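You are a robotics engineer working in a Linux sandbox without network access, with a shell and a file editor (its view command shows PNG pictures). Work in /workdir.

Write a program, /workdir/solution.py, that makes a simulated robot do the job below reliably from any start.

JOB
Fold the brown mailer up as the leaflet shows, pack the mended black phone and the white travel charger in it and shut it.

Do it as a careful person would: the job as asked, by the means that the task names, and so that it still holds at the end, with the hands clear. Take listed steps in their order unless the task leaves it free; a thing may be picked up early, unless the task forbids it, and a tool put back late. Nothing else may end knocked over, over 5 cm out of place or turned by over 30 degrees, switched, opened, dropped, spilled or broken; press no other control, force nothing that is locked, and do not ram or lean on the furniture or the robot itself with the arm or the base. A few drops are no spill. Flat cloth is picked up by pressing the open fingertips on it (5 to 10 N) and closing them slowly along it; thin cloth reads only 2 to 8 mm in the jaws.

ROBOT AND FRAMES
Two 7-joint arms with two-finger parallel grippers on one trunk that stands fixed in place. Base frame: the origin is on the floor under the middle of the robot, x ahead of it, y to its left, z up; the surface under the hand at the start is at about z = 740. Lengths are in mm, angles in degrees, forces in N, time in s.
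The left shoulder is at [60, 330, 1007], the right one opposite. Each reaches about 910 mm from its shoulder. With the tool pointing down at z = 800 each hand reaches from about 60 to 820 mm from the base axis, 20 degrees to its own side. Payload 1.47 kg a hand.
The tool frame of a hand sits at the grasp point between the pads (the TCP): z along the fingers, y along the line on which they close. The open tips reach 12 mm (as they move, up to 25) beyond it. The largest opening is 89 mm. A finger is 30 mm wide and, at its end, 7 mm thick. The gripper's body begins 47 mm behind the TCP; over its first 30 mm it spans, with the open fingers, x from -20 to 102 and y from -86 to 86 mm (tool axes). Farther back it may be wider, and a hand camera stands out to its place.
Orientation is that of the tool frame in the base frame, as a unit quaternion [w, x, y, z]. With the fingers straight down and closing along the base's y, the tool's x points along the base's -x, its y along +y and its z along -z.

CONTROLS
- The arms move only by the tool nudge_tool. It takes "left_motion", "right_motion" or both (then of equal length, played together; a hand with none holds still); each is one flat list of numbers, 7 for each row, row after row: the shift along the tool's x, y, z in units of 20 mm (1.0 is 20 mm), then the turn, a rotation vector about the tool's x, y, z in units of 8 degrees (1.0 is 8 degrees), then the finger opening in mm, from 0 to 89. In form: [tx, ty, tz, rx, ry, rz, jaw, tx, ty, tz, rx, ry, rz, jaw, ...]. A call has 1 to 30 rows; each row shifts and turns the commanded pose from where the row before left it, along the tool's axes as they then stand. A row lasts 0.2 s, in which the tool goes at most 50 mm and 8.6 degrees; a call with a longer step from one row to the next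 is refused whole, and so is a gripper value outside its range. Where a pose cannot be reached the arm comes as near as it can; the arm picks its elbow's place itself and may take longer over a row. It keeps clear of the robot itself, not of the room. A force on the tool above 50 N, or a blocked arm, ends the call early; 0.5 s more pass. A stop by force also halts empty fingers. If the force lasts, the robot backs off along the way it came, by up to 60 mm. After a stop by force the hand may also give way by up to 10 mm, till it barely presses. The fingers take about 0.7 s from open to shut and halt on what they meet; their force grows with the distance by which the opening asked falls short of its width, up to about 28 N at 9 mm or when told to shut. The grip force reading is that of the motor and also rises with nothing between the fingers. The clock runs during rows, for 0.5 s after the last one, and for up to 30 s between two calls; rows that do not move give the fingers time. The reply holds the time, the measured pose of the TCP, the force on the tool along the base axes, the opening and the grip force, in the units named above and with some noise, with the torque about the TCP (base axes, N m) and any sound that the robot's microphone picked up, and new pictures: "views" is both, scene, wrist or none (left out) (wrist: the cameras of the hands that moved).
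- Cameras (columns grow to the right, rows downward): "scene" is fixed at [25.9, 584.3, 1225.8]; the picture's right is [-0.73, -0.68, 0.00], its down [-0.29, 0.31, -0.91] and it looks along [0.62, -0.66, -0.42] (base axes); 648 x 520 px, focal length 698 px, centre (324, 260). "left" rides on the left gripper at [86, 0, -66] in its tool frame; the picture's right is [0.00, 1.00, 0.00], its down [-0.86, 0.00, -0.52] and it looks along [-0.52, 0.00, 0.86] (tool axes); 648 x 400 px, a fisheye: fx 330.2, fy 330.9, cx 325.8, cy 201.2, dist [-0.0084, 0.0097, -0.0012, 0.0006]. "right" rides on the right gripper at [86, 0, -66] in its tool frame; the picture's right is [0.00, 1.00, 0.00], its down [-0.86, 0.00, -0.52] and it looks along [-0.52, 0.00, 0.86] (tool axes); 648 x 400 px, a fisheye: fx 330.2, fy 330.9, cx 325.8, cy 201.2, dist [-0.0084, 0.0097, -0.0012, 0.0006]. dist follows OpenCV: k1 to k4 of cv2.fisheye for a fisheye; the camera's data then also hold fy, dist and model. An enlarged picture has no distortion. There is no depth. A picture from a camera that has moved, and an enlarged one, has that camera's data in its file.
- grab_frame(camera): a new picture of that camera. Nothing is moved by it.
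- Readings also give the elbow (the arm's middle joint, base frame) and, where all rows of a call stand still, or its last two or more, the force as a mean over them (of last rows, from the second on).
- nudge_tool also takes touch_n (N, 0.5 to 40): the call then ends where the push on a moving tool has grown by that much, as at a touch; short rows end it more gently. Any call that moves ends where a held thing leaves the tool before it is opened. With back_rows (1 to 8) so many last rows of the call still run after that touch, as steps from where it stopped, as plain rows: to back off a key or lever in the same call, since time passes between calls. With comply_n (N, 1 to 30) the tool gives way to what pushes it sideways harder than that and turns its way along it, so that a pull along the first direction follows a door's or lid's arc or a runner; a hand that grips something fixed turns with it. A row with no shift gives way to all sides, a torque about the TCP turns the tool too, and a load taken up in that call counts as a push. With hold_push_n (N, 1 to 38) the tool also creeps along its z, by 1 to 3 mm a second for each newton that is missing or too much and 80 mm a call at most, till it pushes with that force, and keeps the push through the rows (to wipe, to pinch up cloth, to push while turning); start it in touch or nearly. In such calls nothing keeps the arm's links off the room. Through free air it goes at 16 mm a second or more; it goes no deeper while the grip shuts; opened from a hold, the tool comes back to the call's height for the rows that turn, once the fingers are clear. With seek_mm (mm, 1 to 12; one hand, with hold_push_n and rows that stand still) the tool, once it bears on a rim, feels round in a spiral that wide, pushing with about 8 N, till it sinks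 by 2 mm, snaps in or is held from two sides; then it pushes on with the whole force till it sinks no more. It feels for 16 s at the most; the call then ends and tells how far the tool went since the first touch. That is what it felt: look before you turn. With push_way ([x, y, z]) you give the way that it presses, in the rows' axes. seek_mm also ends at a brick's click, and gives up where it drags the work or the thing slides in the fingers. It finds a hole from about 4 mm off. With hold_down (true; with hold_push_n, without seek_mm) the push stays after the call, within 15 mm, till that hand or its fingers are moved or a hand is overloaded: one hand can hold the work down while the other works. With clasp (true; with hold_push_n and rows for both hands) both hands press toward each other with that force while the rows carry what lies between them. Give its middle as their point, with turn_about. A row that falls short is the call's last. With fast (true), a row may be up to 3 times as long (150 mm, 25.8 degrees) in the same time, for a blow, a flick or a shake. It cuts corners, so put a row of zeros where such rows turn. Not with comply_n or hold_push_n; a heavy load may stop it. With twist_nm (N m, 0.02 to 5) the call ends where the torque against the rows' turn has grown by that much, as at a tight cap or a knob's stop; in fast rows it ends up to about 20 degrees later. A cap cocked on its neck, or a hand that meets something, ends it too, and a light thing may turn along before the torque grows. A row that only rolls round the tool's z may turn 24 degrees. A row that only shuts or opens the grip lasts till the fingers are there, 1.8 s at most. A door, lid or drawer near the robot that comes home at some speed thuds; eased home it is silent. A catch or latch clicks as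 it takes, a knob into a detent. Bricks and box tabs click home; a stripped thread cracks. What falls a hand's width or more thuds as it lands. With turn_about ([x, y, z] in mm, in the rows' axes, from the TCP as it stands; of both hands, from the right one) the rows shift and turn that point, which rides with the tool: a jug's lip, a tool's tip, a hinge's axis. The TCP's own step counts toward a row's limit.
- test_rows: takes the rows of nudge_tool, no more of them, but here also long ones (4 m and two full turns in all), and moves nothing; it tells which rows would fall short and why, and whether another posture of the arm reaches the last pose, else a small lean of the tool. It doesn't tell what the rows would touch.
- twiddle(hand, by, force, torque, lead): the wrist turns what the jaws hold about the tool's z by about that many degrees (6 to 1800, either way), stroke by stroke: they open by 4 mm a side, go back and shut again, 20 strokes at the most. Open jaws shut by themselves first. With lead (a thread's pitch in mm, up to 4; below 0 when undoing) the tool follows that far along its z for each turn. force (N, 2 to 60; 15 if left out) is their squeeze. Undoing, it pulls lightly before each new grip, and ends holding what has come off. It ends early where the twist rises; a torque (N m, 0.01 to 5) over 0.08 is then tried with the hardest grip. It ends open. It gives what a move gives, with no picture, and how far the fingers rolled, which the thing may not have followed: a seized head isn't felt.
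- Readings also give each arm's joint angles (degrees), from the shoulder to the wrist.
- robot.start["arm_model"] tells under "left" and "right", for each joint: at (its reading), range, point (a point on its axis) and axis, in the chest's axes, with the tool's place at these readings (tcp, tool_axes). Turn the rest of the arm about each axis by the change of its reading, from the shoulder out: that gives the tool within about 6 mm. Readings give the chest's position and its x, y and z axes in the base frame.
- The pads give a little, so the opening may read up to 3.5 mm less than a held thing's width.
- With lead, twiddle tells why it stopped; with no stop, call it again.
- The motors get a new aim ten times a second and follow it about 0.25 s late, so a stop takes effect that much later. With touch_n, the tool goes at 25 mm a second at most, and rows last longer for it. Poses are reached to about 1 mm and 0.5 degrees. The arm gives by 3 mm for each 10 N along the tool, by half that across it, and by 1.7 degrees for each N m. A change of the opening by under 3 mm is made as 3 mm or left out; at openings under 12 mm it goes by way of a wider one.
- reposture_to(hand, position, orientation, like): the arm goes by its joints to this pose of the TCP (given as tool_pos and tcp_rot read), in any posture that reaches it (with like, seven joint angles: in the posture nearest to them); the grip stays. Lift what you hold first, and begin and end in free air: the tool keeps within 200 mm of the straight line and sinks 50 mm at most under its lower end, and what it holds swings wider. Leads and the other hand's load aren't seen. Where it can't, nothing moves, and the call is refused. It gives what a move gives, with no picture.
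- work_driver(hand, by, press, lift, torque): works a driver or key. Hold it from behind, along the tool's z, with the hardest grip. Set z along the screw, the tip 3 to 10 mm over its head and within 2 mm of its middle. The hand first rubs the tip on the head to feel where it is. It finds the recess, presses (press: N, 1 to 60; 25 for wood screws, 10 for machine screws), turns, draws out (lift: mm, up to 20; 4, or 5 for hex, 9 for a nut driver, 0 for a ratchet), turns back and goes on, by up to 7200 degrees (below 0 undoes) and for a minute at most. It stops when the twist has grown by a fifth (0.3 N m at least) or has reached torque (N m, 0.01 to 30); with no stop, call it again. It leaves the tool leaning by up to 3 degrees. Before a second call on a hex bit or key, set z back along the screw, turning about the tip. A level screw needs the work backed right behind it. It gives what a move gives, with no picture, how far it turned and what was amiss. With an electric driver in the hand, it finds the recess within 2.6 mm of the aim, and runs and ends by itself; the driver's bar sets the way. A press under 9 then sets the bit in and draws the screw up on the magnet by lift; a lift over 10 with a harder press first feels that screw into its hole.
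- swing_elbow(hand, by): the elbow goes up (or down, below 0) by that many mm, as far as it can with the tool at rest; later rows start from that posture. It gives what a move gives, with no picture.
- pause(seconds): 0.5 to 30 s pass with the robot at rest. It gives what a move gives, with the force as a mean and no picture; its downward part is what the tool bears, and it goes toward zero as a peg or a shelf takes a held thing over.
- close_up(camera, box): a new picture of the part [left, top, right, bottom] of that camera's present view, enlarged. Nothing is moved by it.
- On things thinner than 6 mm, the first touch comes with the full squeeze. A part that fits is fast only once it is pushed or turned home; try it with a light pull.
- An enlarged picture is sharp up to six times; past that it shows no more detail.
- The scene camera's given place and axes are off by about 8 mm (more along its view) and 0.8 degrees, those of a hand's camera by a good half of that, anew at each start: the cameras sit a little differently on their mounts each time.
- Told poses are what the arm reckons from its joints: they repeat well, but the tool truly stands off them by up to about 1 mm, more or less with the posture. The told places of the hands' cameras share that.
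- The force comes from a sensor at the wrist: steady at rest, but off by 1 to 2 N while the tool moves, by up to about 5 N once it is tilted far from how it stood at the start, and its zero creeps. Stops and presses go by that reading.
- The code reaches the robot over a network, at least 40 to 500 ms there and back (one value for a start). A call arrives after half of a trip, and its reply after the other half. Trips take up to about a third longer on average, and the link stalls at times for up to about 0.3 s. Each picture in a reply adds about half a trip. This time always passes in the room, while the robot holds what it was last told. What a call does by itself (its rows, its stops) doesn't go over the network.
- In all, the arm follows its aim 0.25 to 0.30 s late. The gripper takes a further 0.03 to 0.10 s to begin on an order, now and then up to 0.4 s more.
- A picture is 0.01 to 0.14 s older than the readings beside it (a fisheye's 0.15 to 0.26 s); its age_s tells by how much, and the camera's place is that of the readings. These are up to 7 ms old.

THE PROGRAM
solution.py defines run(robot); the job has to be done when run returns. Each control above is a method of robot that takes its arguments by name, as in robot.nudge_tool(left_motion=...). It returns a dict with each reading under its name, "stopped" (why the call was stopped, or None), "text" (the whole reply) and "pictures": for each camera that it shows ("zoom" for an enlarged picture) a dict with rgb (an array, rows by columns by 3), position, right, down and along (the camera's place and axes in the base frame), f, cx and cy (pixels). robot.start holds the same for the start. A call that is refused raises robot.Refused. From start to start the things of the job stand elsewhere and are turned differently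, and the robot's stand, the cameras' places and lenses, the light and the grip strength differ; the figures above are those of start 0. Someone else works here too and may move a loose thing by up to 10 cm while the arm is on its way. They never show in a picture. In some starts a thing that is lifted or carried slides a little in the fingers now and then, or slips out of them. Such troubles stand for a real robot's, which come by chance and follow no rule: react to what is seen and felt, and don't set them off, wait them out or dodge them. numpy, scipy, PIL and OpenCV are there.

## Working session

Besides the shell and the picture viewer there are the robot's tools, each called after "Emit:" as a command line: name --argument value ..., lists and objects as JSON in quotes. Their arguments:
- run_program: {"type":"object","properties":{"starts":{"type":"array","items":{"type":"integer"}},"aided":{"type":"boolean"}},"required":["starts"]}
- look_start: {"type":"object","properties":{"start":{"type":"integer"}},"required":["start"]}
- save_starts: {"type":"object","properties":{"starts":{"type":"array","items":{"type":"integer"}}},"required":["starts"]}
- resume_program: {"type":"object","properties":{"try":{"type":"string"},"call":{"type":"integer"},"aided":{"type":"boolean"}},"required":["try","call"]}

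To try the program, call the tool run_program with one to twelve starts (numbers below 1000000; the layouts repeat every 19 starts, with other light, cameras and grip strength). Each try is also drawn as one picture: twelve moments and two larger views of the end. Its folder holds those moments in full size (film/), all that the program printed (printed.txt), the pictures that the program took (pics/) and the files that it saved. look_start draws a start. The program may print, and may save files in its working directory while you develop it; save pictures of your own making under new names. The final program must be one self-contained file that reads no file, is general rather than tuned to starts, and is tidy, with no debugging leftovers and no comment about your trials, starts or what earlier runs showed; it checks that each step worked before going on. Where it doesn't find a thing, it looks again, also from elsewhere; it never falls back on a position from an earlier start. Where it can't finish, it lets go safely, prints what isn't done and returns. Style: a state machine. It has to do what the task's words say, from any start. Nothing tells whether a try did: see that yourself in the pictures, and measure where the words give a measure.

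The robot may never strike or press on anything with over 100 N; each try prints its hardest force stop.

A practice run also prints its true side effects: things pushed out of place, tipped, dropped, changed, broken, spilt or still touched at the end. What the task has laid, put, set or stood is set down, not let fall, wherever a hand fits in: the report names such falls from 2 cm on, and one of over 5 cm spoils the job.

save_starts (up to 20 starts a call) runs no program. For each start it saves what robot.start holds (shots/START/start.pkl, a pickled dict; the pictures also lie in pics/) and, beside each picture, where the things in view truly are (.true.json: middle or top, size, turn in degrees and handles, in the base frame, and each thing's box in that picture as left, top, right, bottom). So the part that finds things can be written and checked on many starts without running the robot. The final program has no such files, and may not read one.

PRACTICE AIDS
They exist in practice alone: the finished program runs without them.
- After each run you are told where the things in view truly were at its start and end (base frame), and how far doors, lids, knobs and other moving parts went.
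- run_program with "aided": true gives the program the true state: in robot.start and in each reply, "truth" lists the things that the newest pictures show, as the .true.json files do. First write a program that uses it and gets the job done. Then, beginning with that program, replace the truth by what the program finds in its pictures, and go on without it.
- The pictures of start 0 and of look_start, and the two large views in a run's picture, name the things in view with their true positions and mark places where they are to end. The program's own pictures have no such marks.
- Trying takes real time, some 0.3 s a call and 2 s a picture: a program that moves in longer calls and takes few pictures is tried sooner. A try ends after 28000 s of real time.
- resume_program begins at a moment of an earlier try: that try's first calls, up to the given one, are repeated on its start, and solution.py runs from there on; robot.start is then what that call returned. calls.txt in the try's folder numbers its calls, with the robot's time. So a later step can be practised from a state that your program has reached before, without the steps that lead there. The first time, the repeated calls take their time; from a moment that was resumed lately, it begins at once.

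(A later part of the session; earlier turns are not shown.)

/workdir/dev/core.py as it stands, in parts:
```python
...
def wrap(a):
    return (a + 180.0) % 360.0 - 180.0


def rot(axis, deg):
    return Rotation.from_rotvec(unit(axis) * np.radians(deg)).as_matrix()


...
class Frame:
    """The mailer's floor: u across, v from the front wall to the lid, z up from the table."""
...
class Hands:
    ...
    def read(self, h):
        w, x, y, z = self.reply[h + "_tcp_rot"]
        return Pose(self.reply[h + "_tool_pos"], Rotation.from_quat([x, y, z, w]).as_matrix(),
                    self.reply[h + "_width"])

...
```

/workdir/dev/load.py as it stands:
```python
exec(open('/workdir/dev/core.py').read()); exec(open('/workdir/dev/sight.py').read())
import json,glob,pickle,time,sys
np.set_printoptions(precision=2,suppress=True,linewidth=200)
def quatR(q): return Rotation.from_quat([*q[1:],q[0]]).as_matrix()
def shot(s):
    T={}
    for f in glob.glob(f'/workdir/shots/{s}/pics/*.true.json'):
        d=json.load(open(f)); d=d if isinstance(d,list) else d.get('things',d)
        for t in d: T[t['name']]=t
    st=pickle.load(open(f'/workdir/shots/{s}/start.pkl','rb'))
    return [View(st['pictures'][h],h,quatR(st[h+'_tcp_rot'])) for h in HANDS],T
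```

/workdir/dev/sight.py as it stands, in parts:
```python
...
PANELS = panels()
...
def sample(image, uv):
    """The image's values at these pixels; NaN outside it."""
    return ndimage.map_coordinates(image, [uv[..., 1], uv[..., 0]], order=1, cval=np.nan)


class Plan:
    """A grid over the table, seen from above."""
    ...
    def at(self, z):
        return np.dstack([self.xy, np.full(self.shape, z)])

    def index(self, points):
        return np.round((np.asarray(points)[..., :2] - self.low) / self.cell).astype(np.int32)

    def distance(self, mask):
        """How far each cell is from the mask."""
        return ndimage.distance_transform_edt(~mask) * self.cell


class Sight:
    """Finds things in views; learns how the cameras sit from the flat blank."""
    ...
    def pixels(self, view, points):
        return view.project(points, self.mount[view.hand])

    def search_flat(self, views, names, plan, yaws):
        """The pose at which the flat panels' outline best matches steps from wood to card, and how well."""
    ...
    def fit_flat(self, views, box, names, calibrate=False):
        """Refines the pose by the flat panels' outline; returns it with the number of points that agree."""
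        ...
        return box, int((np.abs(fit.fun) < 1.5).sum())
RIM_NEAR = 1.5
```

```bash
cd /workdir/dev; python3 - <<'E'
s=open('sight.py').read()
s=s.replace('''RIM_NEAR = 1.5
''','''
    def bare(self, views, plan):
        """The cells that some view shows as wood or flat card."""
        greys = [sample(view.grey, self.pixels(view, plan.at(self.table))) for view in views]
        labels, _ = ndimage.label(ndimage.binary_opening(np.any([abs(g - 0.05) < 0.3 for g in greys], 0), iterations=2))
        return labels == np.bincount(labels[labels > 0], minlength=2)[1:].argmax() + 1

    def thing(self, views, name, plan, floor=0.0):
        """Finds the phone or the charger by its footprint; returns a frame with u along it, and its width."""
        length, width, height, dark = THINGS[name]
        uncoloured, light = [], []
        for view in views:
            for z in (floor + 1, floor + height - 1):
                uv = self.pixels(view, plan.at(self.table + z))
                grey, shade = sample(view.grey, uv), sample(view.light, uv)
                uncoloured.append(np.where(np.isnan(grey), np.nan, (grey > 0.36) | (shade < -1.2)))
            light.append(shade)
        mask = np.nan_to_num(np.fmin.reduce(uncoloured)) > 0
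        mask = ndimage.binary_fill_holes(mask)
        mask = plan.distance(plan.distance(~mask) > 5) <= 5
        labels, count = ndimage.label(mask)
        best = (30.0, None)
        for label in range(1, count + 1):
            cells = labels == label
            centre, size, angle = cv2.minAreaRect(np.float32(plan.xy[cells]))
            size = np.add(size, plan.cell)
            shades = [np.nanmedian(s[cells]) for s in light if not np.isnan(s[cells]).all()]
            fitting = max(shades) < -0.35 if dark else max(shades) > 0.05
            error = min(np.abs(np.sort(size) - sides).sum() for sides in ((width, length), (height, length)))
            if fitting and error < best[0] and cells.sum() * plan.cell ** 2 > 0.7 * size.prod():
                best = error, (Frame((*centre, self.table), angle + 90 * (size[1] > size[0])), size.min())
        return best[1]
RIM_NEAR = 1.5
THINGS = {"phone": (110, 48, 16, True), "charger": (50, 38, 22, False)}
''')
open('sight.py','w').write(s)
E
cat > /tmp/t.py <<'E'
exec(open('/workdir/dev/load.py').read())
tiles=[]
for s in range(19):
    V,T=shot(s); m=T['brown mailer']; S=Sight(740.)
    sc,B=S.search_flat(V,list(PANELS),Plan((150,-600),(950,600),4),range(0,360,3))
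    B2,n=S.fit_flat(V,B,list(PANELS),True)
    P=Plan((150,-700),(950,700),2); out=[]
    t0=time.time()
    for n,k in (('phone','mended black phone'),('charger','white travel charger')):
        r=S.thing(V,n,P)
        out.append('None' if r is None else f"{r[0].o[:2]-T[k]['centre'][:2]} {wrap(2*(r[0].yaw-T[k]['yaw']-90))/2:.1f} w{r[1]:.0f}")
    print(s,*out,f'{time.time()-t0:.1f}')
E
python3 /tmp/t.py
```

```text
0 [-0.45 -1.05] -0.7 w45 [-7.21  5.26] 1.0 w38 0.3
1 [0.06 0.76] 0.0 w44 [ 1.6 -5.2] 0.9 w39 0.3
2 None [-8.47  4.96] 3.2 w35 0.3
3 [-1.17  0.22] 1.6 w43 [-3.  9.] -0.4 w40 0.3
4 None [2.5  6.29] -0.3 w38 0.3
5 [3.15 0.1 ] -0.2 w48 None 0.2
6 None [ 5.33 -4.15] 2.1 w38 0.3
7 [-1. -3.] 0.6 w44 [-4.35 11.59] -3.0 w19 0.3
8 [ 6.94 -2.03] -0.9 w48 [16.33 -1.23] 0.0 w38 0.3
9 [-4.22 -3.46] -0.0 w45 [-5.52 -3.43] -2.0 w38 0.3
10 None [-3.65  4.11] -0.5 w37 0.3
11 [1.06 0.06] -0.9 w45 [9.78 2.81] 0.9 w38 0.3
12 [ 0.42 -2.39] -0.3 w46 [ 237.5 -613.5] -37.0 w16 0.3
13 [ 2.1 -1.3] 0.4 w44 [-6.  2.] 2.0 w36 0.3
14 [-2.41 -5.35] -1.0 w45 [-3.9  6.7] -1.6 w41 0.3
15 [ 5.2 -1.6] -0.6 w43 [ 2. -7.] 6.0 w40 0.3Traceback (most recent call last):
  File "/tmp/t.py", line 10, in <module>
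    r=S.thing(V,n,P)
  File "<string>", line 212, in thing
ValueError: max() iterable argument is empty
```

```bash
cd /workdir/dev; cat > /tmp/t.py <<'E'
exec(open('/workdir/dev/load.py').read())
tiles=[]
for s,k in ((2,0),(4,0),(6,0),(10,0),(7,1),(12,1),(8,1)):
    V,T=shot(s); S=Sight(740.)
    sc,B=S.search_flat(V,list(PANELS),Plan((150,-600),(950,600),4),range(0,360,3))
    B2,n=S.fit_flat(V,B,list(PANELS),True)
    c=np.array(T[('mended black phone','white travel charger')[k]]['centre'][:2])
    P=Plan(c-90,c+90,1); row=[]
    for v in V:
        uv=S.pixels(v,P.at(750))
        row+=[np.nan_to_num(np.dstack([sample(v.rgb[...,i],uv) for i in (2,1,0)])).clip(0,255).astype(np.uint8),
          cv2.applyColorMap(np.nan_to_num(sample(v.grey,uv)*255+60).clip(0,255).astype(np.uint8),cv2.COLORMAP_TURBO),
          cv2.applyColorMap(np.nan_to_num(sample(v.light,uv)*100+170).clip(0,255).astype(np.uint8),cv2.COLORMAP_TURBO)]
    tiles.append(np.hstack(row))
cv2.imwrite('/tmp/m1.png',np.vstack(tiles))
E
python3 /tmp/t.py
```

```text
(no output)
```

View /tmp/m1.png

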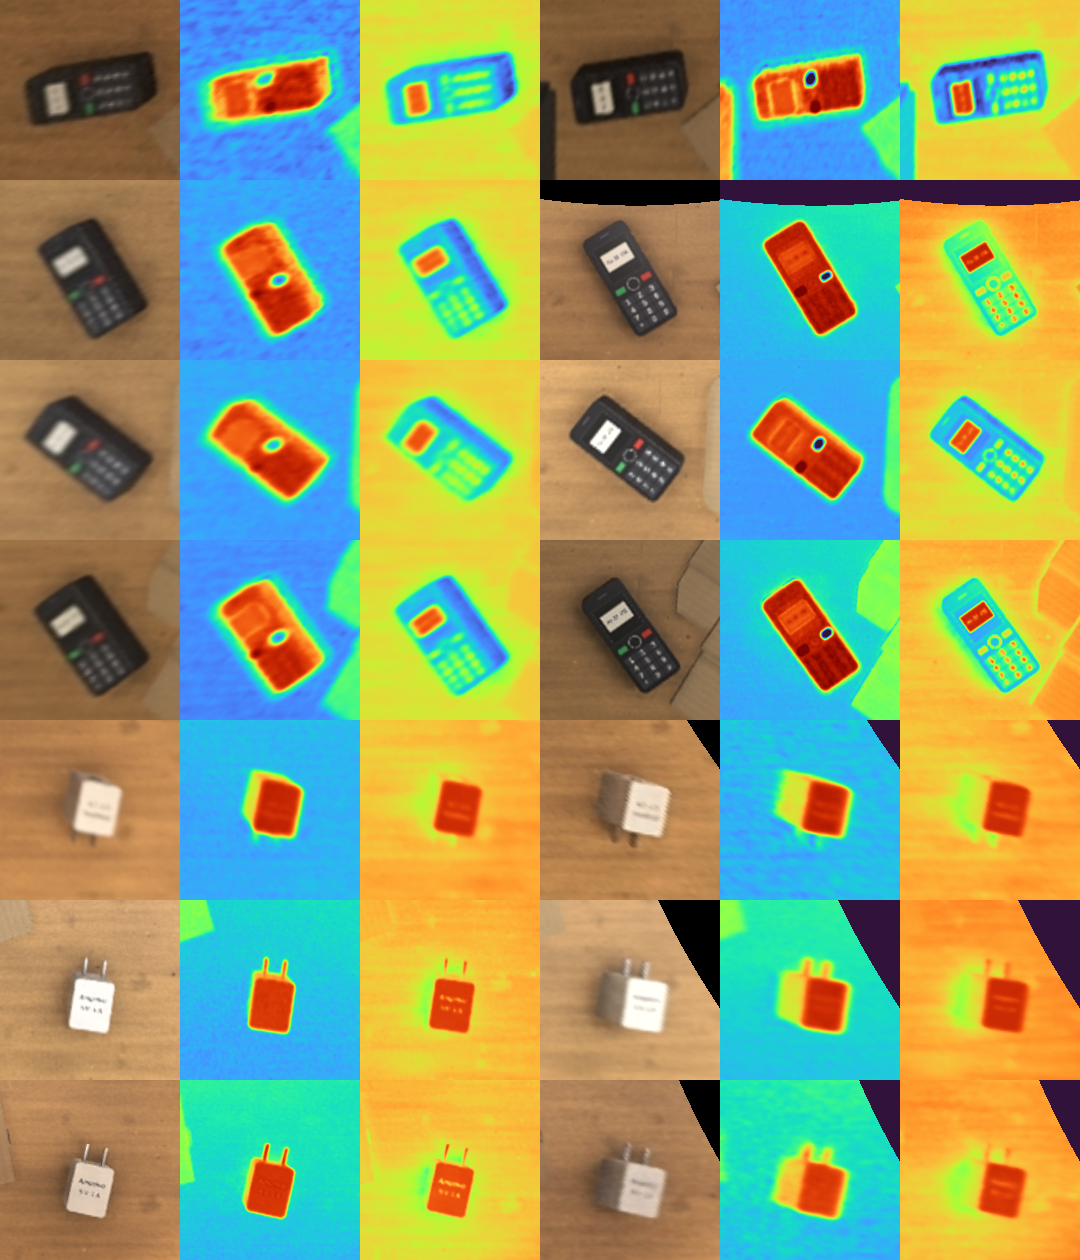

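```bash
cd /workdir/dev; python3 - <<'E'
s=open('sight.py').read()
i=s.index('    def thing(self')
s=s[:i]+'''    def thing(self, views, name, plan, allowed=True, floor=0.0):
        """Finds the phone or the charger by its top face; returns a frame with u along it, and its width."""
        length, width, height, shade = THINGS[name]
        stencil = Plan((-72, -72), (72 + plan.cell, 72 + plan.cell), plan.cell).at(0)
        best = (0.55, None)
        for across, top, penalty in ((width, height, 0), (height, width, 0.1)):
            uvs = [self.pixels(view, plan.at(self.table + floor + top)) for view in views]
            grey = np.fmin.reduce([sample(view.grey, uv) for view, uv in zip(views, uvs)])
            light = np.fmax.reduce([sample(view.light, uv) for view, uv in zip(views, uvs)])
            plain = np.float32(np.clip((np.nan_to_num(grey, nan=0.3) - 0.18) / 0.3, 0, 1))
            fitting = ndimage.uniform_filter(np.sign(np.nan_to_num(light + 0.1) * shade), int(0.9 * across / plan.cell))

            def match(yaw):
                u, v, _ = np.moveaxis(np.abs(stencil @ rot(Z, yaw)), -1, 0)
                out = np.maximum(u - length / 2, v - across / 2)
                inner = np.clip(0.5 - out / plan.cell, 0, 1)
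                ring = (1 - inner) * (out < 12)
                score = cv2.filter2D(plain, -1, np.float32(inner / inner.sum() - ring / ring.sum()))
                score = np.where(allowed & (ndimage.uniform_filter(fitting, int(24 / plan.cell)) > 0), score, 0)
                cell = np.unravel_index(score.argmax(), score.shape)
                return score[cell] - penalty, (Frame((*plan.xy[cell], self.table + floor), yaw), across)

            rough = max(map(match, range(0, 180, 12)), key=lambda m: m[0])[1][0].yaw
            best = max([best, *map(match, np.arange(rough - 7.5, rough + 8, 1.5))], key=lambda m: m[0])
        self.last = best[0]
        return best[1]
RIM_NEAR = 1.5
THINGS = {"phone": (110, 48, 16, -1), "charger": (50, 38, 22, 1)}
'''
open('sight.py','w').write(s)
E
cat > /tmp/t.py <<'E'
exec(open('/workdir/dev/load.py').read())
tiles=[]
for s in range(19):
    V,T=shot(s); m=T['brown mailer']; S=Sight(740.)
    sc,B=S.search_flat(V,list(PANELS),Plan((150,-600),(950,600),4),range(0,360,3))
    B2,n=S.fit_flat(V,B,list(PANELS),True)
    P=Plan((150,-750),(950,750),3); out=[]
    t0=time.time(); bare=S.bare(V,P); al=ndimage.binary_fill_holes(bare)
    for n,k in (('phone','mended black phone'),('charger','white travel charger')):
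        r=S.thing(V,n,P,al)
        out.append('None' if r is None else f"{S.last:.2f} {r[0].o[:2]-T[k]['centre'][:2]} {wrap(2*(r[0].yaw-T[k]['yaw']-90))/2:.1f} w{r[1]:.0f}")
    print(s,*out,f'{time.time()-t0:.1f}')
    tiles.append(np.uint8(bare*150+al*100)[::-1,::-1])
tiles.append(tiles[0]*0)
cv2.imwrite('/tmp/m1.png',cv2.resize(np.vstack([np.hstack(tiles[i:i+4]) for i in range(0,20,4)]),None,fx=.7,fy=.7))
E
python3 /tmp/t.py
```

```text
0 0.78 [-3.  2.] -0.5 w48 0.79 [-10.   2.] 6.0 w38 1.0
1 0.78 [-1.  1.] 1.0 w48 0.79 [-1. -7.] -1.0 w38 1.0
2 0.80 [-4.  1.] 0.0 w48 0.78 [-10.   0.] 5.5 w38 1.0
3 0.83 [-6.  4.] 1.5 w48 0.83 [-6.  7.] 0.0 w38 1.0
4 0.82 [9. 3.] -0.5 w48 0.75 [ -62. -614.] 64.5 w38 1.1
5 0.90 [0. 2.] 0.0 w48 None 1.0
6 0.82 [-5.  0.] 0.5 w48 0.76 [ 4. -9.] 1.0 w38 1.1
7 0.83 [-1.  1.] -0.5 w48 0.80 [-9. -3.] -1.0 w38 1.0
8 0.88 [4. 0.] -1.0 w48 0.88 [15. -5.] 1.0 w38 1.0
9 0.84 [-6. -1.] 0.5 w48 0.80 [ -8. -11.] 3.0 w38 1.0
10 0.82 [4. 3.] -1.5 w48 0.84 [-8.  2.] 0.0 w38 1.0
11 0.79 [0. 4.] -3.5 w48 0.77 [8. 1.] 1.0 w38 1.1
12 0.89 [-1.  1.] 0.0 w48 0.88 [ 8. -1.] -1.0 w38 1.0
13 0.82 [1. 2.] -1.5 w48 0.83 [-9. -1.] 0.5 w38 1.1
14 0.82 [-7. -1.] 0.0 w48 0.71 [-4.  6.] -0.5 w38 1.0
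15 0.86 [3. 3.] -1.0 w48 0.81 [ -3. -12.] -6.0 w38 1.0
16 0.84 [2. 0.] 0.0 w48 0.74 [-1.  7.] -2.5 w38 1.1
17 0.68 [-8.  7.] -2.0 w48 0.75 [5. 8.] 2.5 w38 1.0
18 0.86 [-5.  5.] -0.5 w48 0.86 [-13.  -5.] 1.0 w38 1.1
```

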